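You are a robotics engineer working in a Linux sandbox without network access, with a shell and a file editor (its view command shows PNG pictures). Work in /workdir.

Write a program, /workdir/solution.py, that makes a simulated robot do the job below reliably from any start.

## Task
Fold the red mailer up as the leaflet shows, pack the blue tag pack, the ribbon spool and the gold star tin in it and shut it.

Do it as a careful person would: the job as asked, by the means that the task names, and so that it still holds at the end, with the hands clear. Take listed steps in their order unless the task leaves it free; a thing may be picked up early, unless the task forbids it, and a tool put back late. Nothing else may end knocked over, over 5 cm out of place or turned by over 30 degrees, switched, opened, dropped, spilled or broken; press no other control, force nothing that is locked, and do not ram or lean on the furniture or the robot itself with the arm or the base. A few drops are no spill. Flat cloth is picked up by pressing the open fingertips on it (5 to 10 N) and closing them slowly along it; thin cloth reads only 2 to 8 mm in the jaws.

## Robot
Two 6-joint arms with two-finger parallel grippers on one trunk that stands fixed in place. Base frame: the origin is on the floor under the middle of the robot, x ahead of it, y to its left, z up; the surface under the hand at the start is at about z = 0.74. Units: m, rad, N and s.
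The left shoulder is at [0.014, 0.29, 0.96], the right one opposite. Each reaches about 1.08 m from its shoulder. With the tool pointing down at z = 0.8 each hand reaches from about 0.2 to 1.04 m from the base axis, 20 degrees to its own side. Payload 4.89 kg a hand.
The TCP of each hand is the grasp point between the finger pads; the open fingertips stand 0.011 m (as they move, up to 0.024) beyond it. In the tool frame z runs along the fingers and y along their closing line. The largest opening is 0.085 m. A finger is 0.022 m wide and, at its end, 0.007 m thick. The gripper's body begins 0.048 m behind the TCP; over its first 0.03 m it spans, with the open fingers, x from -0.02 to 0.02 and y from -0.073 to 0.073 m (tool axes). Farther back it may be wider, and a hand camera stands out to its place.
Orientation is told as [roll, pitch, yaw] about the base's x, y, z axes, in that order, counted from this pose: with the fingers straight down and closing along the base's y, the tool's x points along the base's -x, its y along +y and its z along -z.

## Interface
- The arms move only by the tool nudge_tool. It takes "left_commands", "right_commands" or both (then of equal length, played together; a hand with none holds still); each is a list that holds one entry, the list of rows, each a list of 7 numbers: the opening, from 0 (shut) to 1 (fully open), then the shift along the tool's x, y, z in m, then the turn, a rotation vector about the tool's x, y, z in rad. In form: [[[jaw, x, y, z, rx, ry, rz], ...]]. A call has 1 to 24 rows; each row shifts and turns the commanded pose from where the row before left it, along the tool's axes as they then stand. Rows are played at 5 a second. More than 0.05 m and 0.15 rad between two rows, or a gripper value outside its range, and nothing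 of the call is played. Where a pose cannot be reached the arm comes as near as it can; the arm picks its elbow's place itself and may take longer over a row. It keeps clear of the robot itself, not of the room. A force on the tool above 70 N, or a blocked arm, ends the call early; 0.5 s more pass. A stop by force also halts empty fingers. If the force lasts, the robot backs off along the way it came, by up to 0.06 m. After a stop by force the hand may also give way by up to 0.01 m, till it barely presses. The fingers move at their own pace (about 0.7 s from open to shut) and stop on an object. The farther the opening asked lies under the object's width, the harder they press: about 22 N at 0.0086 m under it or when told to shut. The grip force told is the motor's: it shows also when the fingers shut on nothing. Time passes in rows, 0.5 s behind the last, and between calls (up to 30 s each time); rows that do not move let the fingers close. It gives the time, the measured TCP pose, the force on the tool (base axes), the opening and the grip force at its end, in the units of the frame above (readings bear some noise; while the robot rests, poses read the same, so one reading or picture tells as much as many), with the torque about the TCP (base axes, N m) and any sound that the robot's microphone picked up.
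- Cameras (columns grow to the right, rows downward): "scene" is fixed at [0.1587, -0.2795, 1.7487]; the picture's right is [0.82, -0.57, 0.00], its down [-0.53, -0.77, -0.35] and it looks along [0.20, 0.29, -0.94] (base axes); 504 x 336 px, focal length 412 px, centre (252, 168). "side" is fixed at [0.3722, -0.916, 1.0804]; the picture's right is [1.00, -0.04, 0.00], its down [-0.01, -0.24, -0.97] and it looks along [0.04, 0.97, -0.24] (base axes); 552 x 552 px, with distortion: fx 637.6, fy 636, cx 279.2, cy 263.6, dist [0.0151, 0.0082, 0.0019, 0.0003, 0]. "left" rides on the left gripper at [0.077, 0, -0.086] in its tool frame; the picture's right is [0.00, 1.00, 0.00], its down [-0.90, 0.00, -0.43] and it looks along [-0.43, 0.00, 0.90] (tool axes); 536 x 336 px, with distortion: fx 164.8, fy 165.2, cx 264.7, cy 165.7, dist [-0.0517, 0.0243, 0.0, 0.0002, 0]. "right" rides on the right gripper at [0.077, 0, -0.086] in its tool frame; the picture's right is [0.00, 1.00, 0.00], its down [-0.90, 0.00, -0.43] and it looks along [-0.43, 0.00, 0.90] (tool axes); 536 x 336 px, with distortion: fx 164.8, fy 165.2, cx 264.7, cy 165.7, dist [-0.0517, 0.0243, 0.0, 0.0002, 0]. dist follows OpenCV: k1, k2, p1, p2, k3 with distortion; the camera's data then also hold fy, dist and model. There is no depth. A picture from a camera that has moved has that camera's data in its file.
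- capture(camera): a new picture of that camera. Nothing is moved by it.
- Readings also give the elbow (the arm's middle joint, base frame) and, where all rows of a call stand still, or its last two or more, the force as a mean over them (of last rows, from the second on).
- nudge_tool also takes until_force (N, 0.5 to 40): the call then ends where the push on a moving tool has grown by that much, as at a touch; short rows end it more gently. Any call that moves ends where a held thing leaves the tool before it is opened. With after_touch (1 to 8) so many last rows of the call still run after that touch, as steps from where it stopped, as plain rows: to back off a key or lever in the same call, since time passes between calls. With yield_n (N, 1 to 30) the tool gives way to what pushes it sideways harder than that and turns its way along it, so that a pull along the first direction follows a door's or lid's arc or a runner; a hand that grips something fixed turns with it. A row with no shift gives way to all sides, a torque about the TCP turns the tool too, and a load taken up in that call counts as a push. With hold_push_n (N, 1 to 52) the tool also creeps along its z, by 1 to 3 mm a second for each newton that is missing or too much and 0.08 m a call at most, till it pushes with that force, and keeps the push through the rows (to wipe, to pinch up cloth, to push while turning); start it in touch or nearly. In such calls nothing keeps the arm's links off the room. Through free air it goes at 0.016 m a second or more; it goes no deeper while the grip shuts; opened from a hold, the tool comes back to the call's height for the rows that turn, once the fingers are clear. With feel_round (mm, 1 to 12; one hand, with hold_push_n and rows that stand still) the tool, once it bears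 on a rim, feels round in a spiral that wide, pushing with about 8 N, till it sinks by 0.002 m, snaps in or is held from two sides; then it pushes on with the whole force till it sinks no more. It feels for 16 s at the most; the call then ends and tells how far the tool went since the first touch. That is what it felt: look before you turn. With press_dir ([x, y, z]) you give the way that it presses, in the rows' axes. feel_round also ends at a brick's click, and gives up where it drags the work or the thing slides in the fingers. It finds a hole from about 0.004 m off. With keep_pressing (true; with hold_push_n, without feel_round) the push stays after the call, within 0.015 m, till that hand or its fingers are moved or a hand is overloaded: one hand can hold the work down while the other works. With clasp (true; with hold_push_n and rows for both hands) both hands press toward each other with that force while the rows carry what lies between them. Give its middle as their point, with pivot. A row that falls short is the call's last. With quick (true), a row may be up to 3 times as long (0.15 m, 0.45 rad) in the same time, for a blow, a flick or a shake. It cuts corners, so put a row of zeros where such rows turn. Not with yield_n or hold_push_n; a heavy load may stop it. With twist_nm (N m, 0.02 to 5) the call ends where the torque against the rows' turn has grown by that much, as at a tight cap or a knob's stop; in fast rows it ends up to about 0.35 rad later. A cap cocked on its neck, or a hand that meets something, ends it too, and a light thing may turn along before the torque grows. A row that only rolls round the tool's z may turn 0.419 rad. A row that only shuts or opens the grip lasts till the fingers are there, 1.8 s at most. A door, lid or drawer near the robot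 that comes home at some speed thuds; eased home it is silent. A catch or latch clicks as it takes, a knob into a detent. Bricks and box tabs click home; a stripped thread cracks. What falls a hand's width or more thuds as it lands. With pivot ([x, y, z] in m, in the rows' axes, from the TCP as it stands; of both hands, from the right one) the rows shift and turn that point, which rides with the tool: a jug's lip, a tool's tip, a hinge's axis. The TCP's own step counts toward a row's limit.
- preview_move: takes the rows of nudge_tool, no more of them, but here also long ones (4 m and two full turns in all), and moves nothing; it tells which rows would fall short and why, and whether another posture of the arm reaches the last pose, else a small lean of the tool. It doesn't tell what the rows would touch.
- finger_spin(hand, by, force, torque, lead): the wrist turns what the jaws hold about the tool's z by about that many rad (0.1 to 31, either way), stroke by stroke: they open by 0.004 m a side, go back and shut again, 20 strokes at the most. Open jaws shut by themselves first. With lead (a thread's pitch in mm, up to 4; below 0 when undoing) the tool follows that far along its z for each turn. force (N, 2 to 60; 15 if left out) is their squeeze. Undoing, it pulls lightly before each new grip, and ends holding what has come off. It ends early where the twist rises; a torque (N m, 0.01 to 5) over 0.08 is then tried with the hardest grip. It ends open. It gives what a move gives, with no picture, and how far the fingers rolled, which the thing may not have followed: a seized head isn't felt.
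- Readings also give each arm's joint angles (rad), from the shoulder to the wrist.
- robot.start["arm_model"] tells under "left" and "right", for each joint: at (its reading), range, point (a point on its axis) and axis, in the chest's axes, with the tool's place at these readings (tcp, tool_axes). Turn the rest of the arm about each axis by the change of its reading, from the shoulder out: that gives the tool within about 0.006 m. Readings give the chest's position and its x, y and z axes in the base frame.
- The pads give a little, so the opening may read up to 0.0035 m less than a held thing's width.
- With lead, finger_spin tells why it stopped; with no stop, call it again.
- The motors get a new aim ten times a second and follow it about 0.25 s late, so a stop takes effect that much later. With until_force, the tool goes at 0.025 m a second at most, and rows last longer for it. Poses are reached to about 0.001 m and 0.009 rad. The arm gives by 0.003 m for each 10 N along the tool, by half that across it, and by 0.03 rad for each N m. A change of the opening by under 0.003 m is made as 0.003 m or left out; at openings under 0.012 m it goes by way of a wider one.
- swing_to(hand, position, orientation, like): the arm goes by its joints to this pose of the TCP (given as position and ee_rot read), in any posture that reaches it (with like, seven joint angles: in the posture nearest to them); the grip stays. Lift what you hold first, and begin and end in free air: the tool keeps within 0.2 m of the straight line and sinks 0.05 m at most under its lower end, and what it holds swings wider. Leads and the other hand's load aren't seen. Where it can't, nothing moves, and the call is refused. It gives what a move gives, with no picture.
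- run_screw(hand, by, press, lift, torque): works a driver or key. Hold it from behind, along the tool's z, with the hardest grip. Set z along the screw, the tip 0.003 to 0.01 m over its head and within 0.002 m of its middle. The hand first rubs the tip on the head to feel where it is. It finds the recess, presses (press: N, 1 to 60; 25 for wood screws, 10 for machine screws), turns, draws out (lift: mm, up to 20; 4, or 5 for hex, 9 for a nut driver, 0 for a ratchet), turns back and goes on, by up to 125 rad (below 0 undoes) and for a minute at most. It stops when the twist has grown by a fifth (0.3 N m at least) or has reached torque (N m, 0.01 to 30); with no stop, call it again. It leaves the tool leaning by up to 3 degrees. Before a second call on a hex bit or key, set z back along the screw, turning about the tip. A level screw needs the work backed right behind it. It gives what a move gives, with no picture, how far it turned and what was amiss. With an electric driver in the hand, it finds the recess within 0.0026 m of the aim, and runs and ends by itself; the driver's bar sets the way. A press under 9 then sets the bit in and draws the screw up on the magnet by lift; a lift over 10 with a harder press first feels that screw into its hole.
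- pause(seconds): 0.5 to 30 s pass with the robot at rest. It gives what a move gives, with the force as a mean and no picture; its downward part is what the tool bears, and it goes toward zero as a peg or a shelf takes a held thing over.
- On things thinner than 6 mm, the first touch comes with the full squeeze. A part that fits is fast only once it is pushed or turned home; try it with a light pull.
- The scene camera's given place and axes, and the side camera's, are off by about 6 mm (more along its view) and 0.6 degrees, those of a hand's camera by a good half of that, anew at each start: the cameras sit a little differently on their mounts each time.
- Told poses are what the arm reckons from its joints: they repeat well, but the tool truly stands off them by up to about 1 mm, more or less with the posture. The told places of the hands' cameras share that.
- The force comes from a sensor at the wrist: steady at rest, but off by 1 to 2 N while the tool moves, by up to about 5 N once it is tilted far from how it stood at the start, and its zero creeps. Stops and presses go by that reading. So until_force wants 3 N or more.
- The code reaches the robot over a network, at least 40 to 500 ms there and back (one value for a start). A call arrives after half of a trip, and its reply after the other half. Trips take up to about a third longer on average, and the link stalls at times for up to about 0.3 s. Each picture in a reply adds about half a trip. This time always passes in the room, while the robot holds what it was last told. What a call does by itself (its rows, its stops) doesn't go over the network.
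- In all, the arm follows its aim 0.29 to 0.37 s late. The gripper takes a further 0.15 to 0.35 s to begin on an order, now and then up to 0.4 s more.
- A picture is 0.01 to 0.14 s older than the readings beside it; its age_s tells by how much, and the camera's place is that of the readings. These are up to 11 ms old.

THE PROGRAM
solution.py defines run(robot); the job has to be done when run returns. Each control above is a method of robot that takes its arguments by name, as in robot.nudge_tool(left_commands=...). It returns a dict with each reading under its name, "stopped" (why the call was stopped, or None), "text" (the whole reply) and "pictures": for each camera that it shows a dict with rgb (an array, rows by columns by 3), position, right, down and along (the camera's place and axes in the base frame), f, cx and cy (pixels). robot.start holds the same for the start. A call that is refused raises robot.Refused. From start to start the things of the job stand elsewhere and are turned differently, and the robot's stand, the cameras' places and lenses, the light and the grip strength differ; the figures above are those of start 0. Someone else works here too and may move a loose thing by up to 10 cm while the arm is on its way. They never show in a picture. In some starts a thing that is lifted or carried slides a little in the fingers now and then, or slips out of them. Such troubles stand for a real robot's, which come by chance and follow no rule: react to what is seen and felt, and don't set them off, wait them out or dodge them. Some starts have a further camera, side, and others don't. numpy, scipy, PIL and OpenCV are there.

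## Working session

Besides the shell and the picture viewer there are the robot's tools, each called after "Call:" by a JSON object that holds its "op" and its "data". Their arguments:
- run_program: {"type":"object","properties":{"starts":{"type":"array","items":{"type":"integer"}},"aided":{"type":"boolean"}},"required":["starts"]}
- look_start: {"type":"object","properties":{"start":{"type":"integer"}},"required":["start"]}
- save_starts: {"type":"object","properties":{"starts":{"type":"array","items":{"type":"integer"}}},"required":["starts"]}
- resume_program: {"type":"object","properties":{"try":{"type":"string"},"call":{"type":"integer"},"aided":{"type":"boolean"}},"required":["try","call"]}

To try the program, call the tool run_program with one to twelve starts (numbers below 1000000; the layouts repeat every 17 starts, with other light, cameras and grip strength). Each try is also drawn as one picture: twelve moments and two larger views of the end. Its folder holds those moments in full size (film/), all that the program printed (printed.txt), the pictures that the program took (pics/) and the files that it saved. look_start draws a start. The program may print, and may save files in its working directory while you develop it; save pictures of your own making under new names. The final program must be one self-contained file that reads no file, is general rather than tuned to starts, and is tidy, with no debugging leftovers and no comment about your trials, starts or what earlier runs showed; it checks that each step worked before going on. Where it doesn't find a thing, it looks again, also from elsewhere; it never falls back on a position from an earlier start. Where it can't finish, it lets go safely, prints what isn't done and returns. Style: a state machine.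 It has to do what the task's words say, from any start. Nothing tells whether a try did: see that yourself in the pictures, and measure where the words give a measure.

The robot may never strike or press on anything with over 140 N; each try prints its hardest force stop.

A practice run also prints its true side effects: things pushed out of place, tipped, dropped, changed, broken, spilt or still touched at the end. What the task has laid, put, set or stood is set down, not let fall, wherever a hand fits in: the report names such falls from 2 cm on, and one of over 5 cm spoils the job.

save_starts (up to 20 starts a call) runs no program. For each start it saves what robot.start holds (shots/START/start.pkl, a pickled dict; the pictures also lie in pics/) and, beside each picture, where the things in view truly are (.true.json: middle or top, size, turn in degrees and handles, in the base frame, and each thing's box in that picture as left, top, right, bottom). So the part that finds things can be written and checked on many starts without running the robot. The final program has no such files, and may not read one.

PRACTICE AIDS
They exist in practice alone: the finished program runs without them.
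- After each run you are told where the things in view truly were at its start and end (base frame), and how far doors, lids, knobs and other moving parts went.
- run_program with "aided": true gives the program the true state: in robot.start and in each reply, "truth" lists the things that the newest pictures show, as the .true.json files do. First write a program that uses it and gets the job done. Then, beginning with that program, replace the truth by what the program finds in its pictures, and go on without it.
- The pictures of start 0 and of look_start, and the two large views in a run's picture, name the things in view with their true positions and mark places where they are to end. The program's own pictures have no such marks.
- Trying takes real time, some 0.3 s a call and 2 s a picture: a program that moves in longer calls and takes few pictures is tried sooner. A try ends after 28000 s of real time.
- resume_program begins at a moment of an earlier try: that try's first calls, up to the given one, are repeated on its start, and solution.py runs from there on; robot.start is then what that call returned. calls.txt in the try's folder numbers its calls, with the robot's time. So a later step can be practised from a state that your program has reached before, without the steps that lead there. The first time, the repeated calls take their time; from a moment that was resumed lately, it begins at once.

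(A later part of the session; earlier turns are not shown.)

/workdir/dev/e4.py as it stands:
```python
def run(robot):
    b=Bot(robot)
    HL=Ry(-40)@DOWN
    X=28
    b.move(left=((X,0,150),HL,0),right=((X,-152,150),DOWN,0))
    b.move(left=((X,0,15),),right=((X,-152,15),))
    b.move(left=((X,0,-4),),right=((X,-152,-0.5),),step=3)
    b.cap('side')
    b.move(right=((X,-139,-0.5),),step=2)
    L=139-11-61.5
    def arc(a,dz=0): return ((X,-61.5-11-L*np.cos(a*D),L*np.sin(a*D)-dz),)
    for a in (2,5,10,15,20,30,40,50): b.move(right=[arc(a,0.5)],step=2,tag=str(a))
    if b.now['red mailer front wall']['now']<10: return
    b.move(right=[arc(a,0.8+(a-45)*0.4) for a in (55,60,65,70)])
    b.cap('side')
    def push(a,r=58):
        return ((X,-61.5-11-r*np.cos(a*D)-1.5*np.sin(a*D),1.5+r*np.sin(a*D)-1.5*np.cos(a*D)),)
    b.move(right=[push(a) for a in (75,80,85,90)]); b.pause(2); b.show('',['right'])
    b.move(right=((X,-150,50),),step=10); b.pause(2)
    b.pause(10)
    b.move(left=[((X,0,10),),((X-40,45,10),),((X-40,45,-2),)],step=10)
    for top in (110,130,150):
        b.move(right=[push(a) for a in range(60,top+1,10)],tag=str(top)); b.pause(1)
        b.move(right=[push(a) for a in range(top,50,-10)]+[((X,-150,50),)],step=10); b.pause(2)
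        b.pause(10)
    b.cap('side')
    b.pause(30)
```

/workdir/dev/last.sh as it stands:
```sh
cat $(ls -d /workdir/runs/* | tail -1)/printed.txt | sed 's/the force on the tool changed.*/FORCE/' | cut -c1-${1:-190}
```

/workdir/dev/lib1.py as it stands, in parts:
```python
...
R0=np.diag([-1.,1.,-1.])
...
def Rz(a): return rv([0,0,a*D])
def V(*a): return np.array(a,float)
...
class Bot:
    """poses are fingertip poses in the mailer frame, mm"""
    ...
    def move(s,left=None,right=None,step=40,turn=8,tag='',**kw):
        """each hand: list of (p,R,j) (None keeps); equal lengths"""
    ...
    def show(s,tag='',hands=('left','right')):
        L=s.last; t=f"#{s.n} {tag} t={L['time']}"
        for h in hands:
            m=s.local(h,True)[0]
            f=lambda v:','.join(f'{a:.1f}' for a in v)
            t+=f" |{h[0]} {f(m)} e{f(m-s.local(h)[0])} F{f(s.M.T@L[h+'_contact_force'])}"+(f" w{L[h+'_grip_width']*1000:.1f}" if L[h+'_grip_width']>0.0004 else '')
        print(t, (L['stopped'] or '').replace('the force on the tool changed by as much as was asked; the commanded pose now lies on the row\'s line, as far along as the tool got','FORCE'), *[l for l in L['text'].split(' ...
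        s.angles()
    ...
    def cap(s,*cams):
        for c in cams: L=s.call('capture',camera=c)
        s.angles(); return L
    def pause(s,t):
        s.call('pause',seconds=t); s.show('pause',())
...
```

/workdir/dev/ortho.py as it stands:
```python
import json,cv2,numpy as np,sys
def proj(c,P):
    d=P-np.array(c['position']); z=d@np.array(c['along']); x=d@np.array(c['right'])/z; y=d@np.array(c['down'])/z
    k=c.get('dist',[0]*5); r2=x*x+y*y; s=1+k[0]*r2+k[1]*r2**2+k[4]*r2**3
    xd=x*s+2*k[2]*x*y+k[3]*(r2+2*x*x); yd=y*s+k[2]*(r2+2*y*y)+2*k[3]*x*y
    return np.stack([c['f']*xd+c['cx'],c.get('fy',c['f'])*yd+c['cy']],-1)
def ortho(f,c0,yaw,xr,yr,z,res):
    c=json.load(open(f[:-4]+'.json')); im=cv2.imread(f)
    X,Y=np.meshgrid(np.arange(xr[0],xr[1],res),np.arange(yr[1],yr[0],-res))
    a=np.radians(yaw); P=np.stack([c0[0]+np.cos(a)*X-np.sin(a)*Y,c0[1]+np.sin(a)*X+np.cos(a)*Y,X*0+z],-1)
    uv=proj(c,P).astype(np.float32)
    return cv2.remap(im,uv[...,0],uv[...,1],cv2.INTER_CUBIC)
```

Call:
{"op": "run_program", "data": {"starts": [9], "aided": true}}

```text
start 9: the program ran to its end; ended at 21 s after 13 calls; force stops 0; side effects: gift mailer is still touched; picture: runs/010_start9/film.png
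truly, at the start (base frame, m): red mailer middle [0.441, 0.099, 0.741], turned -81.0 degrees; blue tag pack middle [0.577, -0.21, 0.756], turned -80.0 degrees; red mailer inside top [0.445, 0.1, 0.743], turned -81.0 degrees; ribbon spool middle [0.399, -0.24, 0.756], turned -80.0 degrees; gold star tin middle [0.488, -0.225, 0.756], turned -80.0 degrees; red mailer back wall middle [0.538, 0.115, 0.741], turned to -0.0 degrees (shut 90.0, open 0.0); red mailer left back ear middle [0.518, 0.231, 0.741], turned to 0.0 degrees (shut 90.0, open 0.0); red mailer lid middle [0.633, 0.131, 0.741], turned to -0.0 degrees (shut 90.0, open 0.0); red mailer left lid wing middle [0.616, 0.239, 0.741], turned to 0.0 degrees (shut 90.0, open 0.0); red mailer left outer wall middle [0.42, 0.227, 0.741], turned to 0.0 degrees (shut 90.0, open 0.0); red mailer right back ear middle [0.556, -0.001, 0.741], turned to 0.0 degrees (shut 90.0, open 0.0); red mailer right lid wing middle [0.651, 0.023, 0.741], turned to 0.0 degrees (shut 90.0, open 0.0); red mailer left wall top middle [0.414, 0.267, 0.741], turned to 0.0 degrees (shut 90.0, open 0.0); goods board middle [0.488, -0.225, 0.744], turned -80.0 degrees; red mailer tuck flap middle [0.725, 0.146, 0.741], turned to -0.0 degrees (shut 90.0, open 0.0); red mailer right outer wall middle [0.463, -0.029, 0.741], turned to 0.0 degrees (shut 90.0, open 0.0)
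truly, at the end (base frame, m): red mailer middle [0.444, 0.1, 0.741], turned -81.0 degrees; blue tag pack middle [0.577, -0.21, 0.756], turned -80.0 degrees; red mailer inside top [0.448, 0.101, 0.743], turned -81.0 degrees; ribbon spool middle [0.399, -0.24, 0.756], turned -80.0 degrees; gold star tin middle [0.488, -0.225, 0.756], turned -80.0 degrees; red mailer front wall middle [0.347, 0.084, 0.742], turned to 0.0 degrees (shut 90.0, open 0.0); red mailer back wall middle [0.541, 0.116, 0.741], turned to 0.0 degrees (shut 90.0, open 0.0); red mailer right front ear middle [0.368, -0.032, 0.742], turned to 0.0 degrees (shut 90.0, open 0.0); red mailer right outer wall middle [0.465, -0.028, 0.742], turned to 0.0 degrees (shut 90.0, open 0.0); red mailer left outer wall middle [0.423, 0.228, 0.742], turned to 0.0 degrees (shut 90.0, open 0.0); red mailer right back ear middle [0.558, 0.0, 0.742], turned to 0.0 degrees (shut 90.0, open 0.0); red mailer right wall top middle [0.472, -0.068, 0.742], turned to -0.0 degrees (shut 90.0, open 0.0); red mailer left front ear middle [0.329, 0.2, 0.742], turned to 0.0 degrees (shut 90.0, open 0.0); red mailer left back ear middle [0.52, 0.232, 0.742], turned to 0.0 degrees (shut 90.0, open 0.0); red mailer left wall top middle [0.416, 0.267, 0.742], turned to -0.0 degrees (shut 90.0, open 0.0); red mailer lid middle [0.636, 0.132, 0.741], turned to -0.0 degrees (shut 90.0, open 0.0)
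truly, parts that move: red mailer back wall turns from 90 (shut) to 0 (open) degrees: -0 at the start, -0 to -0 on the way, 0 at the end; red mailer left back ear turns from 90 (shut) to 0 (open) degrees: 0 at the start, 0 to 0 on the way, 0 at the end; red mailer lid turns from 90 (shut) to 0 (open) degrees: -0 at the start, -0 to -0 on the way, -0 at the end; red mailer left lid wing turns from 90 (shut) to 0 (open) degrees: 0 at the start, 0 to 0 on the way, 0 at the end; red mailer left outer wall turns from 90 (shut) to 0 (open) degrees: 0 at the start, 0 to 0 on the way, 0 at the end; red mailer right back ear turns from 90 (shut) to 0 (open) degrees: 0 at the start, 0 to 0 on the way, 0 at the end; red mailer right lid wing turns from 90 (shut) to 0 (open) degrees: 0 at the start, 0 to 0 on the way, 0 at the end; red mailer left wall top turns from 90 (shut) to 0 (open) degrees: 0 at the start, 0 to 0 on the way, -0 at the end
#1  t=3.6 |l 27.4,-0.1,150.6 e-0.6,-0.1,0.6 F-0.2,1.3,0.3 |r 27.8,-153.2,149.4 e-0.2,-1.2,-0.6 F0.3,0.9,0.1  >>  @0,0,1 y-81
#2  t=5.0 |l 28.4,-0.8,14.9 e0.4,-0.8,-0.1 F-0.4,1.5,0.3 |r 28.2,-152.3,14.7 e0.2,-0.3,-0.3 F0.3,-0.2,0.3  >> 
#3  t=7.1 |l 28.2,-0.7,4.7 e0.2,-0.7,8.7 F-0.3,-2.2,23.8 |r 28.2,-152.7,-0.3 e0.2,-0.7,0.2 F1.2,-2.1,4.1  >> 
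>> 
#5  t=9.2 |r 28.0,-142.3,0.1 e0.0,-3.3,0.6 F1.6,-9.4,1.8  >>  @-1,3,1 y-81
#6 2 t=10.3 |r 28.2,-142.1,1.2 e0.2,-3.1,-0.6 F0.3,-8.2,-0.2  >> F=1 @-1,3,1 y-81
#7 5 t=11.4 |r 28.2,-142.1,4.5 e0.2,-3.3,-0.8 F0.2,-8.3,-0.7  >> F=4 @-1,3,1 y-81
#8 10 t=12.6 |r 28.3,-141.3,9.9 e0.3,-3.3,-1.2 F0.4,-7.0,-1.5  >> F=8 @-1,3,1 y-81
#9 15 t=13.9 |r 27.7,-137.0,16.7 e-0.3,-0.2,-0.0 F0.8,-0.3,-0.2  >>  @-1,3,1 y-81
#10 20 t=15.1 |r 28.1,-135.5,22.0 e0.1,-0.5,-0.3 F-0.0,-0.3,-0.5  >> 
#11 30 t=17.0 |r 28.5,-130.5,33.2 e0.5,-0.4,0.4 F0.1,-0.4,-0.1  >> 
#12 40 t=18.9 |r 28.3,-123.7,42.4 e0.3,-0.2,0.1 F0.2,-0.8,-0.2  >> 
#13 50 t=20.7 |r 28.4,-115.4,50.4 e0.4,-0.1,-0.1 F-0.0,-0.2,-0.2  >>
```

```bash
cd /workdir; dev/last.sh | head -16
```

```text
#1  t=3.6 |l 27.4,-0.1,150.6 e-0.6,-0.1,0.6 F-0.2,1.3,0.3 |r 27.8,-153.2,149.4 e-0.2,-1.2,-0.6 F0.3,0.9,0.1  >>  @0,0,1 y-81
#2  t=5.0 |l 28.4,-0.8,14.9 e0.4,-0.8,-0.1 F-0.4,1.5,0.3 |r 28.2,-152.3,14.7 e0.2,-0.3,-0.3 F0.3,-0.2,0.3  >> 
#3  t=7.1 |l 28.2,-0.7,4.7 e0.2,-0.7,8.7 F-0.3,-2.2,23.8 |r 28.2,-152.7,-0.3 e0.2,-0.7,0.2 F1.2,-2.1,4.1  >> 
>> 
#5  t=9.2 |r 28.0,-142.3,0.1 e0.0,-3.3,0.6 F1.6,-9.4,1.8  >>  @-1,3,1 y-81
#6 2 t=10.3 |r 28.2,-142.1,1.2 e0.2,-3.1,-0.6 F0.3,-8.2,-0.2  >> F=1 @-1,3,1 y-81
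#7 5 t=11.4 |r 28.2,-142.1,4.5 e0.2,-3.3,-0.8 F0.2,-8.3,-0.7  >> F=4 @-1,3,1 y-81
#8 10 t=12.6 |r 28.3,-141.3,9.9 e0.3,-3.3,-1.2 F0.4,-7.0,-1.5  >> F=8 @-1,3,1 y-81
#9 15 t=13.9 |r 27.7,-137.0,16.7 e-0.3,-0.2,-0.0 F0.8,-0.3,-0.2  >>  @-1,3,1 y-81
#10 20 t=15.1 |r 28.1,-135.5,22.0 e0.1,-0.5,-0.3 F-0.0,-0.3,-0.5  >> 
#11 30 t=17.0 |r 28.5,-130.5,33.2 e0.5,-0.4,0.4 F0.1,-0.4,-0.1  >> 
#12 40 t=18.9 |r 28.3,-123.7,42.4 e0.3,-0.2,0.1 F0.2,-0.8,-0.2  >> 
#13 50 t=20.7 |r 28.4,-115.4,50.4 e0.4,-0.1,-0.1 F-0.0,-0.2,-0.2  >> 
```

```bash
cd /workdir; sed -i 's/-139,-0.5/-132,-0.5/; s/L=139-11-61.5/L=72.4/; s/(X,0,-4)/(X,0,-6)/; s/-61.5-11-L\*np.cos(a\*D),L/-61.5-11+13*(1-max(0,a-25)\/25 if a<50 else 0)-L*np.cos(a*D),L/' dev/e4.py; sed -i 's/(2,5,10,15,20,30,40,50)/(2,5,10,15,20,25,30,40,50)/' dev/e4.py; grep -n arc dev/e4.py | head -2; cat dev/lib1.py dev/e4.py > solution.py
```

```text
11:    def arc(a,dz=0): return ((X,-61.5-11+13*(1-max(0,a-25)/25 if a<50 else 0)-L*np.cos(a*D),L*np.sin(a*D)-dz),)
12:    for a in (2,5,10,15,20,25,30,40,50): b.move(right=[arc(a,0.5)],step=2,tag=str(a))
```

Call:
{"op": "run_program", "data": {"starts": [9], "aided": true}}

```text
start 9: the program ran to its end; ended at 23 s after 14 calls; force stops 0; side effects: gift mailer is still touched; picture: runs/011_start9/film.png
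truly, at the start (base frame, m): red mailer middle [0.441, 0.099, 0.741], turned -81.0 degrees; blue tag pack middle [0.577, -0.21, 0.756], turned -80.0 degrees; red mailer inside top [0.445, 0.1, 0.743], turned -81.0 degrees; ribbon spool middle [0.399, -0.24, 0.756], turned -80.0 degrees; gold star tin middle [0.488, -0.225, 0.756], turned -80.0 degrees; red mailer back wall middle [0.538, 0.115, 0.741], turned to -0.0 degrees (shut 90.0, open 0.0); red mailer left back ear middle [0.518, 0.231, 0.741], turned to 0.0 degrees (shut 90.0, open 0.0); red mailer lid middle [0.633, 0.131, 0.741], turned to -0.0 degrees (shut 90.0, open 0.0); red mailer left lid wing middle [0.616, 0.239, 0.741], turned to 0.0 degrees (shut 90.0, open 0.0); red mailer left outer wall middle [0.42, 0.227, 0.741], turned to 0.0 degrees (shut 90.0, open 0.0); red mailer right back ear middle [0.556, -0.001, 0.741], turned to 0.0 degrees (shut 90.0, open 0.0); red mailer right lid wing middle [0.651, 0.023, 0.741], turned to 0.0 degrees (shut 90.0, open 0.0); red mailer left wall top middle [0.414, 0.267, 0.741], turned to 0.0 degrees (shut 90.0, open 0.0); goods board middle [0.488, -0.225, 0.744], turned -80.0 degrees; red mailer tuck flap middle [0.725, 0.146, 0.741], turned to -0.0 degrees (shut 90.0, open 0.0); red mailer right outer wall middle [0.463, -0.029, 0.741], turned to 0.0 degrees (shut 90.0, open 0.0)
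truly, at the end (base frame, m): red mailer middle [0.448, 0.1, 0.741], turned -80.0 degrees; blue tag pack middle [0.577, -0.21, 0.756], turned -80.0 degrees; red mailer inside top [0.452, 0.101, 0.743], turned -80.0 degrees; ribbon spool middle [0.399, -0.24, 0.756], turned -80.0 degrees; gold star tin middle [0.488, -0.225, 0.756], turned -80.0 degrees; red mailer front wall middle [0.352, 0.084, 0.745], turned to 6.0 degrees (shut 90.0, open 0.0); red mailer back wall middle [0.545, 0.117, 0.742], turned to 0.0 degrees (shut 90.0, open 0.0); red mailer right outer wall middle [0.47, -0.028, 0.742], turned to 0.0 degrees (shut 90.0, open 0.0); red mailer right front ear middle [0.372, -0.032, 0.745], turned to 0.0 degrees (shut 90.0, open 0.0); red mailer left outer wall middle [0.426, 0.228, 0.742], turned to 0.0 degrees (shut 90.0, open 0.0); red mailer right back ear middle [0.563, 0.001, 0.742], turned to 0.0 degrees (shut 90.0, open 0.0); red mailer left front ear middle [0.333, 0.2, 0.745], turned to 0.1 degrees (shut 90.0, open 0.0); red mailer right wall top middle [0.476, -0.067, 0.742], turned to -0.0 degrees (shut 90.0, open 0.0); red mailer left back ear middle [0.523, 0.232, 0.742], turned to 0.1 degrees (shut 90.0, open 0.0); red mailer left wall top middle [0.419, 0.268, 0.742], turned to -0.0 degrees (shut 90.0, open 0.0); red mailer right inner wall middle [0.483, -0.106, 0.742], turned to -0.0 degrees (shut 90.0, open 0.0)
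truly, parts that move: red mailer back wall turns from 90 (shut) to 0 (open) degrees: -0 at the start, -0 to -0 on the way, 0 at the end; red mailer left back ear turns from 90 (shut) to 0 (open) degrees: 0 at the start, 0 to 0.1 on the way, 0.1 at the end; red mailer lid turns from 90 (shut) to 0 (open) degrees: -0 at the start, -0 to -0 on the way, -0 at the end; red mailer left lid wing turns from 90 (shut) to 0 (open) degrees: 0 at the start, 0 to 0 on the way, 0 at the end; red mailer left outer wall turns from 90 (shut) to 0 (open) degrees: 0 at the start, 0 to 0 on the way, 0 at the end; red mailer right back ear turns from 90 (shut) to 0 (open) degrees: 0 at the start, 0 to 0 on the way, 0 at the end; red mailer right lid wing turns from 90 (shut) to 0 (open) degrees: 0 at the start, 0 to 0 on the way, 0 at the end; red mailer left wall top turns from 90 (shut) to 0 (open) degrees: 0 at the start, 0 to 0 on the way, -0 at the end
#1  t=3.6 |l 27.4,-0.1,150.6 e-0.6,-0.1,0.6 F-0.2,1.3,0.3 |r 27.8,-153.2,149.4 e-0.2,-1.2,-0.6 F0.3,0.9,0.1  >>  @0,0,1 y-81
#2  t=5.0 |l 28.3,-0.3,14.9 e0.3,-0.3,-0.1 F-0.9,0.9,-0.1 |r 28.4,-152.4,14.8 e0.4,-0.4,-0.2 F0.2,-0.2,0.4  >> 
#3  t=7.1 |l 28.0,-0.2,4.8 e0.0,-0.2,10.8 F-0.6,-3.1,29.5 |r 28.3,-152.5,-0.2 e0.3,-0.5,0.3 F-0.4,0.3,0.4  >> 
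>> 
#5  t=9.8 |r 28.6,-139.3,-0.1 e0.6,-7.3,0.4 F1.8,-18.4,5.0  >>  @0,6,1 y-80
#6 2 t=10.9 |r 28.8,-138.0,0.4 e0.8,-6.2,-1.6 F0.6,-15.0,0.3  >>  @0,7,1 y-80
#7 5 t=12.0 |r 28.8,-138.0,4.4 e0.8,-6.4,-1.4 F2.8,-15.3,-0.6  >> F=3 @0,7,1 y-80
#8 10 t=13.4 |r 28.9,-137.1,10.3 e0.9,-6.3,-1.8 F2.7,-13.3,-1.4  >> F=8 @0,7,1 y-80
#9 15 t=14.9 |r 28.7,-136.0,17.2 e0.7,-6.6,-1.1 F0.1,-14.8,-0.7  >> F=14 @0,7,1 y-80
#10 20 t=16.3 |r 28.6,-134.2,23.2 e0.6,-6.6,-1.1 F1.2,-17.8,1.0  >> F=18 @0,7,1 y-80
#11 25 t=17.8 |r 28.6,-131.8,29.7 e0.6,-6.7,-0.4 F0.6,-17.2,2.7  >> F=24 @0,7,1 y-80
#12 30 t=19.1 |r 28.6,-125.2,35.9 e0.6,-0.4,0.2 F0.4,-0.3,-0.4  >> F=6 @0,7,1 y-80
#13 40 t=20.9 |r 28.5,-123.4,46.7 e0.5,-0.6,0.6 F-0.1,-0.3,0.0  >> 
#14 50 t=22.6 |r 27.7,-119.7,55.5 e-0.3,-0.7,0.5 F0.6,-0.3,0.0  >>
```

```bash
cd /workdir; dev/last.sh | sed -n 5,20p
```

```text
#5  t=9.8 |r 28.6,-139.3,-0.1 e0.6,-7.3,0.4 F1.8,-18.4,5.0  >>  @0,6,1 y-80
#6 2 t=10.9 |r 28.8,-138.0,0.4 e0.8,-6.2,-1.6 F0.6,-15.0,0.3  >>  @0,7,1 y-80
#7 5 t=12.0 |r 28.8,-138.0,4.4 e0.8,-6.4,-1.4 F2.8,-15.3,-0.6  >> F=3 @0,7,1 y-80
#8 10 t=13.4 |r 28.9,-137.1,10.3 e0.9,-6.3,-1.8 F2.7,-13.3,-1.4  >> F=8 @0,7,1 y-80
#9 15 t=14.9 |r 28.7,-136.0,17.2 e0.7,-6.6,-1.1 F0.1,-14.8,-0.7  >> F=14 @0,7,1 y-80
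#10 20 t=16.3 |r 28.6,-134.2,23.2 e0.6,-6.6,-1.1 F1.2,-17.8,1.0  >> F=18 @0,7,1 y-80
#11 25 t=17.8 |r 28.6,-131.8,29.7 e0.6,-6.7,-0.4 F0.6,-17.2,2.7  >> F=24 @0,7,1 y-80
#12 30 t=19.1 |r 28.6,-125.2,35.9 e0.6,-0.4,0.2 F0.4,-0.3,-0.4  >> F=6 @0,7,1 y-80
#13 40 t=20.9 |r 28.5,-123.4,46.7 e0.5,-0.6,0.6 F-0.1,-0.3,0.0  >> 
#14 50 t=22.6 |r 27.7,-119.7,55.5 e-0.3,-0.7,0.5 F0.6,-0.3,0.0  >> 
```

```bash
cd /workdir; cat > dev/e6.py <<'E'
def run(robot):
    b=Bot(robot,(11,14))
    X=28; Y0=-61.5+3
    b.move(right=[((X,-150,55),),((X,-150,0),)],step=15)
    def arc(a,pre,dz): return ((X,Y0-11+pre-72.4*np.cos(a*D),72.4*np.sin(a*D)-dz),)
    b.move(right=arc(6,10,7),step=4)
    b.move(right=[arc(a,10,7) for a in (10,15,20,25,30)])
    b.move(right=[arc(a,10-(a-30)*.4,7+(a-30)*.2) for a in (35,40,45,50)])
    b.move(right=[arc(a,2,11+(a-50)*.2) for a in (55,60,65,70)])
    b.pause(1); b.show('',['right'])
    def push(a,r=58):
        return ((X,Y0-11-r*np.cos(a*D)-1.5*np.sin(a*D),1.5+r*np.sin(a*D)-1.5*np.cos(a*D)),)
    b.move(right=[push(a) for a in (75,80,85,90)]); b.pause(1); b.show('',['right'])
    b.pause(10); b.show('',['right'])
    b.move(right=((X,-150,50),),step=10); b.pause(2)
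    b.pause(10)
    b.move(left=[((X,0,10),),((X-40,35,10),),((X-40,35,-2),)],step=10)
    for top in (100,110,130):
        b.move(right=[push(a) for a in range(60,top+1,10)],tag=str(top))
        b.move(right=[push(a) for a in range(top,50,-10)]+[((X,-150,50),)],step=10); b.pause(5)
    b.cap('side')
    b.pause(30)
E
cat dev/lib1.py dev/e6.py > solution.py
```

```text
(no output)
```

Call:
{"op": "resume_program", "data": {"try": "011_start9", "call": 14, "aided": true}}

```text
start 9: the program ran to its end; ended at 130 s after 24 calls; force stops 0; side effects: gift mailer is still touched; picture: runs/012_start9/film.png
truly, at the start (base frame, m): red mailer middle [0.441, 0.099, 0.741], turned -81.0 degrees; blue tag pack middle [0.577, -0.21, 0.756], turned -80.0 degrees; red mailer inside top [0.445, 0.1, 0.743], turned -81.0 degrees; ribbon spool middle [0.399, -0.24, 0.756], turned -80.0 degrees; gold star tin middle [0.488, -0.225, 0.756], turned -80.0 degrees; red mailer back wall middle [0.538, 0.115, 0.741], turned to -0.0 degrees (shut 90.0, open 0.0); red mailer left back ear middle [0.518, 0.231, 0.741], turned to 0.0 degrees (shut 90.0, open 0.0); red mailer lid middle [0.633, 0.131, 0.741], turned to -0.0 degrees (shut 90.0, open 0.0); red mailer left lid wing middle [0.616, 0.239, 0.741], turned to 0.0 degrees (shut 90.0, open 0.0); red mailer left outer wall middle [0.42, 0.227, 0.741], turned to 0.0 degrees (shut 90.0, open 0.0); red mailer right back ear middle [0.556, -0.001, 0.741], turned to 0.0 degrees (shut 90.0, open 0.0); red mailer right lid wing middle [0.651, 0.023, 0.741], turned to 0.0 degrees (shut 90.0, open 0.0); red mailer left wall top middle [0.414, 0.267, 0.741], turned to 0.0 degrees (shut 90.0, open 0.0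); goods board middle [0.488, -0.225, 0.744], turned -80.0 degrees; red mailer tuck flap middle [0.725, 0.146, 0.741], turned to -0.0 degrees (shut 90.0, open 0.0); red mailer right outer wall middle [0.463, -0.029, 0.741], turned to 0.0 degrees (shut 90.0, open 0.0)
truly, at the end (base frame, m): red mailer middle [0.447, 0.1, 0.741], turned -80.0 degrees; blue tag pack middle [0.577, -0.21, 0.756], turned -80.0 degrees; red mailer inside top [0.451, 0.1, 0.743], turned -80.0 degrees; ribbon spool middle [0.399, -0.24, 0.756], turned -80.0 degrees; gold star tin middle [0.488, -0.225, 0.756], turned -80.0 degrees; red mailer back wall middle [0.544, 0.116, 0.741], turned to 0.0 degrees (shut 90.0, open 0.0); red mailer front wall middle [0.37, 0.087, 0.774], turned to 63.5 degrees (shut 90.0, open 0.0); red mailer left outer wall middle [0.425, 0.228, 0.742], turned to 0.0 degrees (shut 90.0, open 0.0); red mailer left back ear middle [0.522, 0.232, 0.742], turned to 0.1 degrees (shut 90.0, open 0.0); red mailer right front ear middle [0.39, -0.029, 0.773], turned to 0.0 degrees (shut 90.0, open 0.0); red mailer left front ear middle [0.351, 0.203, 0.773], turned to 0.1 degrees (shut 90.0, open 0.0); red mailer left wall top middle [0.418, 0.267, 0.742], turned to -0.0 degrees (shut 90.0, open 0.0); red mailer right back ear middle [0.562, 0.0, 0.742], turned to 0.0 degrees (shut 90.0, open 0.0); red mailer right outer wall middle [0.469, -0.029, 0.742], turned to 0.0 degrees (shut 90.0, open 0.0); red mailer lid middle [0.639, 0.132, 0.741], turned to -0.0 degrees (shut 90.0, open 0.0); red mailer left inner wall middle [0.412, 0.306, 0.742], turned to -0.0 degrees (shut 90.0, open 0.0)
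truly, parts that move: red mailer back wall turns from 90 (shut) to 0 (open) degrees: -0 at the start, -0 to -0 on the way, 0 at the end; red mailer left back ear turns from 90 (shut) to 0 (open) degrees: 0 at the start, 0 to 0.1 on the way, 0.1 at the end; red mailer lid turns from 90 (shut) to 0 (open) degrees: -0 at the start, -0 to -0 on the way, -0 at the end; red mailer left lid wing turns from 90 (shut) to 0 (open) degrees: 0 at the start, 0 to 0 on the way, 0 at the end; red mailer left outer wall turns from 90 (shut) to 0 (open) degrees: 0 at the start, 0 to 0 on the way, 0 at the end; red mailer right back ear turns from 90 (shut) to 0 (open) degrees: 0 at the start, 0 to 0 on the way, 0 at the end; red mailer right lid wing turns from 90 (shut) to 0 (open) degrees: 0 at the start, 0 to 0 on the way, 0 at the end; red mailer left wall top turns from 90 (shut) to 0 (open) degrees: 0 at the start, 0 to 0 on the way, -0 at the end
#15  t=24.6 |r 28.1,-151.3,0.2 e0.1,-1.3,0.2 F0.0,-0.4,0.0  >> F=6 @0,7,1 y-80
#16  t=26.3 |r 28.6,-137.7,-0.1 e0.6,-6.1,-0.7 F1.9,-12.5,0.9  >> F=5 @0,7,1 y-80
#17  t=27.9 |r 28.5,-129.2,29.4 e0.5,-7.0,0.2 F-0.2,-17.0,4.5  >> F=29 @0,7,1 y-80
#18  t=29.4 |r 28.3,-117.4,45.2 e0.3,-3.4,0.7 F0.5,-8.2,2.7  >> F=45 @0,7,1 y-80
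#19  t=30.9 |r 28.2,-95.2,53.5 e0.2,-3.0,0.4 F0.3,-4.3,2.2  >> F=67 @0,7,1 y-80
#20 pause t=32.4  >> 
#20  t=32.4 |r 28.2,-95.1,53.5 e0.2,-2.9,0.4 F0.4,-3.7,2.0  >> 
#21  t=33.9 |r 28.1,-72.9,59.6 e0.1,-1.9,0.1 F-0.3,-2.8,-0.3  >> F=85 @0,7,1 y-80
#22 pause t=35.4  >> 
#22  t=35.4 |r 28.1,-72.4,59.7 e0.1,-1.4,0.2 F-0.7,-2.6,-0.6  >> 
#23 pause t=46.0  >> F=86 @0,7,1 y-80
#23  t=46.0 |r 28.1,-72.5,59.6 e0.1,-1.5,0.1 F-0.3,-2.1,-1.0  >> 
#24  t=48.2 |r 28.2,-151.4,50.5 e0.2,-1.4,0.5 F0.0,0.0,0.1  >> F=49 @0,7,1 y-80
#25 pause t=50.8  >> 
#26 pause t=61.3  >> 
#27  t=64.0 |l -11.7,34.2,4.8 e0.3,-0.8,6.8 F-0.2,-1.4,21.5  >> F=49 @1,6,1 y-80
#28 100 t=65.8 |r 28.5,-62.6,59.0 e0.5,-1.7,0.1 F-1.2,-3.0,0.7  >> F=96 @1,6,1 y-80
#29  t=69.5 |r 27.9,-151.0,50.1 e-0.1,-1.0,0.1 F0.1,0.4,-0.3  >> F=51 @1,6,1 y-80
#30 pause t=75.0  >> 
#31 110 t=77.1 |r 28.0,-53.0,56.8 e-0.0,-1.9,0.3 F-0.5,-3.1,2.0  >> F=105 @1,6,1 y-80
#32  t=81.1 |r 28.2,-151.1,49.7 e0.2,-1.1,-0.3 F-0.3,-0.4,0.1  >> F=54 @1,6,1 y-80
#33 pause t=86.7  >> 
#34 130 t=89.1 |r 27.9,-35.2,47.1 e-0.1,-1.8,0.2 F-0.0,-2.7,2.4  >> F=126 @0,6,1 y-80
#35  t=94.0 |r 27.9,-150.8,49.2 e-0.1,-0.8,-0.8 F-0.3,-0.1,0.7  >> F=64 @0,6,1 y-80
#36 pause t=99.5  >> 
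>> 
#38 pause t=130.2  >>
```

```bash
cd /workdir; cat > dev/e6.py <<'E'
def run(robot):
    b=Bot(robot,(12,37))
    X=28; Y0=-61.5+6
    def push(a,r=58):
        return ((X,Y0-11-r*np.cos(a*D)-1.5*np.sin(a*D),1.5+r*np.sin(a*D)-1.5*np.cos(a*D)),)
    b.move(left=[((X-40,35,10),),((-80,60,10),),((-80,60,-2),)],step=10)
    for top,hold,ex in ((150,0,0),(170,0,0),(170,10,0),(180,0,0),(180,0,5),(180,10,5),(180,30,5)):
        b.move(right=[push(a) for a in range(60,top+1,10)],tag=str((top,hold,ex)))
        if ex: b.move(right=(V(*push(top)[0])-V(0,0,ex),))
        if hold: b.pause(hold); b.show('',['right'])
        b.move(right=[push(a) for a in range(top,50,-10)]+[((X,-130,50),)],step=20); b.pause(3)
    b.cap('side')
    b.pause(30)
E
cat dev/lib1.py dev/e6.py > solution.py; tail -3 runs/012_start9/calls.txt
```

```text
36 99.5 s pause
37 99.6 s capture
38 130.2 s pause
```

Call:
{"op": "resume_program", "data": {"try": "012_start9", "call": 37, "aided": true}}

```text
start 9: the program ran to its end; ended at 259 s after 30 calls; force stops 0; side effects: gift mailer is still touched; gift mailer back is still touched; picture: runs/013_start9/film.png
truly, at the start (base frame, m): red mailer middle [0.441, 0.099, 0.741], turned -81.0 degrees; blue tag pack middle [0.577, -0.21, 0.756], turned -80.0 degrees; red mailer inside top [0.445, 0.1, 0.743], turned -81.0 degrees; ribbon spool middle [0.399, -0.24, 0.756], turned -80.0 degrees; gold star tin middle [0.488, -0.225, 0.756], turned -80.0 degrees; red mailer back wall middle [0.538, 0.115, 0.741], turned to -0.0 degrees (shut 90.0, open 0.0); red mailer left back ear middle [0.518, 0.231, 0.741], turned to 0.0 degrees (shut 90.0, open 0.0); red mailer lid middle [0.633, 0.131, 0.741], turned to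 -0.0 degrees (shut 90.0, open 0.0); red mailer left lid wing middle [0.616, 0.239, 0.741], turned to 0.0 degrees (shut 90.0, open 0.0); red mailer left outer wall middle [0.42, 0.227, 0.741], turned to 0.0 degrees (shut 90.0, open 0.0); red mailer right back ear middle [0.556, -0.001, 0.741], turned to 0.0 degrees (shut 90.0, open 0.0); red mailer right lid wing middle [0.651, 0.023, 0.741], turned to 0.0 degrees (shut 90.0, open 0.0); red mailer left wall top middle [0.414, 0.267, 0.741], turned to 0.0 degrees (shut 90.0, open 0.0); goods board middle [0.488, -0.225, 0.744], turned -80.0 degrees; red mailer tuck flap middle [0.725, 0.146, 0.741], turned to -0.0 degrees (shut 90.0, open 0.0); red mailer right outer wall middle [0.463, -0.029, 0.741], turned to 0.0 degrees (shut 90.0, open 0.0)
truly, at the end (base frame, m): red mailer middle [0.45, 0.1, 0.742], turned -79.0 degrees; blue tag pack middle [0.577, -0.21, 0.756], turned -80.0 degrees; red mailer inside top [0.454, 0.101, 0.743], turned -79.0 degrees; ribbon spool middle [0.399, -0.24, 0.756], turned -80.0 degrees; gold star tin middle [0.488, -0.225, 0.756], turned -80.0 degrees; red mailer left back ear middle [0.522, 0.234, 0.742], turned to 0.1 degrees (shut 90.0, open 0.0); red mailer left outer wall middle [0.425, 0.227, 0.742], turned to 0.0 degrees (shut 90.0, open 0.0); red mailer front wall middle [0.395, 0.089, 0.777], turned to 97.6 degrees (shut 90.0, open 0.0); red mailer left wall top middle [0.417, 0.266, 0.742], turned to 0.0 degrees (shut 90.0, open 0.0); red mailer back wall middle [0.547, 0.119, 0.741], turned to 0.0 degrees (shut 90.0, open 0.0); red mailer right front ear middle [0.397, -0.022, 0.779], turned to -45.2 degrees (shut 90.0, open 0.0); red mailer left inner wall middle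 [0.41, 0.305, 0.742], turned to -0.0 degrees (shut 90.0, open 0.0); red mailer left front ear middle [0.354, 0.192, 0.779], turned to -45.2 degrees (shut 90.0, open 0.0); red mailer left lid wing middle [0.62, 0.245, 0.742], turned to 0.0 degrees (shut 90.0, open 0.0); red mailer lid middle [0.641, 0.138, 0.741], turned to -0.0 degrees (shut 90.0, open 0.0); red mailer right outer wall middle [0.476, -0.028, 0.742], turned to 0.1 degrees (shut 90.0, open 0.0)
truly, parts that move: red mailer back wall turns from 90 (shut) to 0 (open) degrees: -0 at the start, -0 to -0 on the way, 0 at the end; red mailer left back ear turns from 90 (shut) to 0 (open) degrees: 0 at the start, 0 to 0.1 on the way, 0.1 at the end; red mailer lid turns from 90 (shut) to 0 (open) degrees: -0 at the start, -0 to -0 on the way, -0 at the end; red mailer left lid wing turns from 90 (shut) to 0 (open) degrees: 0 at the start, 0 to 0 on the way, 0 at the end; red mailer left outer wall turns from 90 (shut) to 0 (open) degrees: 0 at the start, 0 to 0 on the way, 0 at the end; red mailer right back ear turns from 90 (shut) to 0 (open) degrees: 0 at the start, 0 to 0 on the way, 0 at the end; red mailer right lid wing turns from 90 (shut) to 0 (open) degrees: 0 at the start, 0 to 0 on the way, 0 at the end; red mailer left wall top turns from 90 (shut) to 0 (open) degrees: 0 at the start, 0 to 0 on the way, 0 at the end
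#38  t=102.7 |l -79.6,59.9,4.8 e0.4,-0.1,6.8 F-0.1,0.3,19.5  >> F=64 @0,6,2 y-80
#39 (150, 0, 0) t=105.5 |r 28.3,-19.4,36.1 e0.3,-2.3,4.3 F0.7,-7.7,10.7  >> F=144 RFe=-17 LFe=-17 @1,7,1 y-80
#40  t=108.6 |r 28.3,-131.5,49.4 e0.3,-1.5,-0.6 F-0.2,-0.4,0.1  >> F=73 RFe=-6 LFe=-6 @1,7,2 y-80
#41 pause t=112.1  >> F=73 RFe=-6 LFe=-6 @0,7,2 y-80
#42 (170, 0, 0) t=115.2 |r 27.9,-11.3,21.4 e-0.1,-1.7,8.3 F2.1,-5.6,21.1  >> F=160 RFe=-70 LFe=-70 @1,8,1 y-79
#43  t=118.7 |r 28.4,-130.9,49.4 e0.4,-0.9,-0.6 F0.2,0.8,0.5  >> F=82 RFe=-36 LFe=-36 @1,8,2 y-79
#44 pause t=122.2  >> 
#45 (170, 10, 0) t=125.2 |r 27.9,-11.5,19.8 e-0.1,-1.8,6.7 F1.6,-7.0,19.2  >> F=161 RFe=-77 LFe=-77 @1,8,1 y-79
#46 pause t=135.8  >> F=161 RFe=-78 LFe=-78 @1,8,1 y-79
#46  t=135.8 |r 27.8,-11.3,19.7 e-0.2,-1.6,6.6 F1.7,-6.6,19.2  >> 
#47  t=139.4 |r 28.2,-130.8,48.9 e0.2,-0.8,-1.1 F0.1,-0.0,0.4  >> F=96 RFe=-45 LFe=-45 @1,8,2 y-79
#48 pause t=143.0  >> 
#49 (180, 0, 0) t=146.2 |r 28.0,-11.6,18.2 e-0.0,-3.1,15.2 F5.6,-16.4,41.2  >> F=162 RFe=-79 LFe=-79 @1,8,1 y-79
#50  t=149.9 |r 28.0,-130.9,49.7 e0.0,-0.9,-0.3 F0.2,-0.2,0.0  >> F=97 RFe=-45 LFe=-45 @1,8,2 y-79
#51 pause t=153.4  >> 
#52 (180, 0, 5) t=156.7 |r 28.2,-11.4,18.3 e0.2,-2.9,15.3 F5.7,-17.5,41.4  >> F=162 RFe=-79 LFe=-79 @1,9,1 y-79
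#53  t=157.5 |r 28.2,-11.2,17.8 e0.2,-2.7,19.8 F7.0,-19.5,52.1  >> F=163 RFe=-79 LFe=-79 @1,9,1 y-79
#54  t=161.2 |r 28.3,-130.9,49.6 e0.3,-0.9,-0.4 F0.0,0.1,0.4  >> F=97 RFe=-45 LFe=-45 @1,9,2 y-79
#55 pause t=164.8  >> 
#56 (180, 10, 5) t=168.0 |r 28.2,-11.6,18.1 e0.2,-3.1,15.1 F6.1,-17.8,42.4  >> F=162 RFe=-79 LFe=-79 @1,9,1 y-79
#57  t=168.9 |r 28.1,-11.5,17.7 e0.1,-3.0,19.7 F7.6,-20.2,52.8  >> F=163 RFe=-79 LFe=-79 @1,9,1 y-79
#58 pause t=179.4  >> F=163 RFe=-79 LFe=-79 @0,9,1 y-79
#58  t=179.4 |r 28.0,-11.2,17.8 e0.0,-2.7,19.8 F7.2,-19.3,52.1  >> 
#59  t=183.1 |r 28.3,-131.0,49.4 e0.3,-1.0,-0.6 F0.6,-0.4,0.0  >> F=98 RFe=-45 LFe=-45 @0,9,2 y-79
#60 pause t=186.6  >> 
#61 (180, 30, 5) t=189.9 |r 28.1,-11.4,18.2 e0.1,-2.9,15.2 F6.4,-15.7,39.9  >> F=162 RFe=-79 LFe=-79 @0,9,1 y-79
#62  t=190.8 |r 28.0,-11.2,17.7 e0.0,-2.7,19.7 F8.2,-19.7,52.4  >> F=163 RFe=-79 LFe=-79 @0,9,1 y-79
#63 pause t=221.3  >> F=163 RFe=-79 LFe=-79 @1,10,1 y-79
#63  t=221.3 |r 27.8,-10.3,17.7 e-0.2,-1.8,19.7 F7.4,-17.9,52.0  >> 
#64  t=224.9 |r 28.3,-130.6,48.8 e0.3,-0.6,-1.2 F-0.4,0.1,0.0  >> F=98 RFe=-45 LFe=-45 @1,10,2 y-79
#65 pause t=228.5  >> F=98 RFe=-45 LFe=-45 @0,9,2 y-79
>> 
#67 pause t=259.1  >>
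```

```bash
cd /workdir; cat > dev/e7.py <<'E'
def run(robot):
    b=Bot(robot)
    b.o=V(0,0,0); b.M=np.eye(3)
    P=(385,-520,880)
    for yaw,j in ((0,0),(90,0),(90,0.5),(90,1),(90,0.08)):
        b.move(right=(P,Rz(yaw)@R0,j)); b.cap('side')
        pickle.dump((b.last['right_position'],b.last['right_ee_rot']),open(f'pose{b.n}.pkl','wb'))
E
cat dev/lib1.py dev/e7.py > solution.py
```

```text
(no output)
```

Call:
{"op": "run_program", "data": {"starts": [0], "aided": true}}

```text
start 0: the program ran to its end; ended at 11 s after 10 calls; force stops 0; side effects: none; picture: runs/014_start0/film.png
truly, at the start (base frame, m): red mailer middle [0.33, 0.094, 0.741], turned -75.0 degrees; blue tag pack middle [0.455, -0.27, 0.756], turned -78.0 degrees; red mailer inside top [0.334, 0.095, 0.743], turned -75.0 degrees; ribbon spool middle [0.279, -0.308, 0.756], turned -78.0 degrees; gold star tin middle [0.367, -0.289, 0.756], turned -78.0 degrees; red mailer lid middle [0.518, 0.146, 0.741], turned to -0.0 degrees (shut 90.0, open 0.0); red mailer right lid wing middle [0.547, 0.04, 0.741], turned to 0.0 degrees (shut 90.0, open 0.0); red mailer tuck flap middle [0.607, 0.17, 0.741], turned to -0.0 degrees (shut 90.0, open 0.0); red mailer back wall middle [0.425, 0.12, 0.741], turned to -0.0 degrees (shut 90.0, open 0.0); red mailer right back ear middle [0.454, 0.006, 0.741], turned to 0.0 degrees (shut 90.0, open 0.0); mailer leaflet middle [0.817, 0.146, 0.873], turned -84.0 degrees; red mailer left lid wing middle [0.489, 0.251, 0.741], turned to 0.0 degrees (shut 90.0, open 0.0); goods board middle [0.367, -0.289, 0.744], turned -78.0 degrees; red mailer left back ear middle [0.392, 0.233, 0.741], turned to 0.0 degrees (shut 90.0,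 open 0.0); red mailer right outer wall middle [0.364, -0.031, 0.741], turned to 0.0 degrees (shut 90.0, open 0.0); red mailer right wall top middle [0.375, -0.07, 0.741], turned to 0.0 degrees (shut 90.0, open 0.0)
truly, at the end (base frame, m): red mailer middle [0.33, 0.094, 0.741], turned -75.0 degrees; blue tag pack middle [0.455, -0.27, 0.756], turned -78.0 degrees; red mailer inside top [0.334, 0.095, 0.743], turned -75.0 degrees; ribbon spool middle [0.279, -0.308, 0.756], turned -78.0 degrees; gold star tin middle [0.367, -0.289, 0.756], turned -78.0 degrees; goods board middle [0.367, -0.289, 0.744], turned -78.0 degrees; red mailer lid middle [0.518, 0.146, 0.741], turned to -0.0 degrees (shut 90.0, open 0.0); red mailer right lid wing middle [0.547, 0.04, 0.741], turned to 0.0 degrees (shut 90.0, open 0.0); red mailer tuck flap middle [0.607, 0.17, 0.741], turned to -0.0 degrees (shut 90.0, open 0.0); red mailer back wall middle [0.425, 0.12, 0.741], turned to -0.0 degrees (shut 90.0, open 0.0); red mailer right back ear middle [0.454, 0.006, 0.741], turned to 0.0 degrees (shut 90.0, open 0.0); mailer leaflet middle [0.817, 0.146, 0.873], turned -84.0 degrees; red mailer left lid wing middle [0.489, 0.251, 0.741], turned to 0.0 degrees (shut 90.0, open 0.0); red mailer left back ear middle [0.392, 0.233, 0.741], turned to 0.0 degrees (shut 90.0, open 0.0); advent wreath leaflet middle [0.634, -0.8, 0.833], turned -90.0 degrees; red mailer right outer wall middle [0.364, -0.031, 0.741], turned to 0.0 degrees (shut 90.0, open 0.0)
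truly, parts that move: red mailer lid turns from 90 (shut) to 0 (open) degrees: -0 at the start, -0 to -0 on the way, -0 at the end; red mailer right lid wing turns from 90 (shut) to 0 (open) degrees: 0 at the start, 0 to 0 on the way, 0 at the end; red mailer tuck flap turns from 90 (shut) to 0 (open) degrees: -0 at the start, -0 to -0 on the way, -0 at the end; red mailer back wall turns from 90 (shut) to 0 (open) degrees: -0 at the start, -0 to -0 on the way, -0 at the end; red mailer right back ear turns from 90 (shut) to 0 (open) degrees: 0 at the start, 0 to 0 on the way, 0 at the end; red mailer left lid wing turns from 90 (shut) to 0 (open) degrees: 0 at the start, 0 to 0 on the way, 0 at the end; red mailer left back ear turns from 90 (shut) to 0 (open) degrees: 0 at the start, 0 to 0 on the way, 0 at the end; red mailer right outer wall turns from 90 (shut) to 0 (open) degrees: 0 at the start, 0 to 0 on the way, 0 at the end
#1  t=2.2 |r 384.4,-520.1,879.8 e-0.6,-0.1,-0.2 F0.4,0.0,0.1  >>  @330,94,741 y-75
>> 
#3  t=5.5 |r 384.7,-520.1,879.8 e-0.3,-0.1,-0.2 F0.4,0.0,-0.5  >> 
>> 
#5  t=7.3 |r 384.7,-520.0,880.0 e-0.3,-0.0,-0.0 F0.4,-0.1,0.1 w43.3  >> 
>> 
#7  t=9.2 |r 384.1,-519.7,880.5 e-0.9,0.3,0.5 F0.1,-0.1,0.7 w85.3  >> 
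>> 
#9  t=11.0 |r 384.4,-520.1,880.0 e-0.6,-0.1,0.0 F-0.1,-0.3,-0.2 w7.1  >> 
>>
```

```bash
cd /workdir; python3 - <<'E'
import sys,glob,pickle; sys.path.insert(0,'dev')
from ortho import *
d=sorted(glob.glob('runs/*'))[-1]
fs=sorted(glob.glob(d+'/pics/*side.png'))[1:5]; ps=[pickle.load(open(d+f'/pose{n}.pkl','rb')) for n in (2,4,6,8)]
out=[]
for f,(p,r) in zip(fs,ps):
    c=json.load(open(f[:-4]+'.json')); im=cv2.imread(f); im=(255*(im/255.)**0.55).astype(np.uint8)
    res=0.0005
    X,Z=np.meshgrid(np.arange(-0.11,0.09,res),np.arange(0.27,-0.04,-res))
    P=np.stack([p[0]+X,p[1]+0*X,p[2]+Z],-1); uv=proj(c,P).astype(np.float32)
    o=cv2.remap(im,uv[...,0],uv[...,1],cv2.INTER_CUBIC)
    for z in range(-20,270,20):
        v=int((270-z)/0.5); cv2.line(o,(0,v),(400,v),(0,200,0) if z else (0,0,255),1); cv2.putText(o,str(z),(0,v),0,0.35,(255,0,0))
    for x in range(-100,90,20):
        u=int((x+110)/.5); cv2.line(o,(u,0),(u,620),(0,200,0) if x else (0,0,255),1); cv2.putText(o,str(x),(u,615),0,0.35,(255,0,0))
    out.append(cv2.addWeighted(o,0.45,cv2.remap(im,uv[...,0],uv[...,1],cv2.INTER_CUBIC),0.55,0))
cv2.imwrite('tmp/a.png',np.hstack(out))
E
```

```text
(no output)
```

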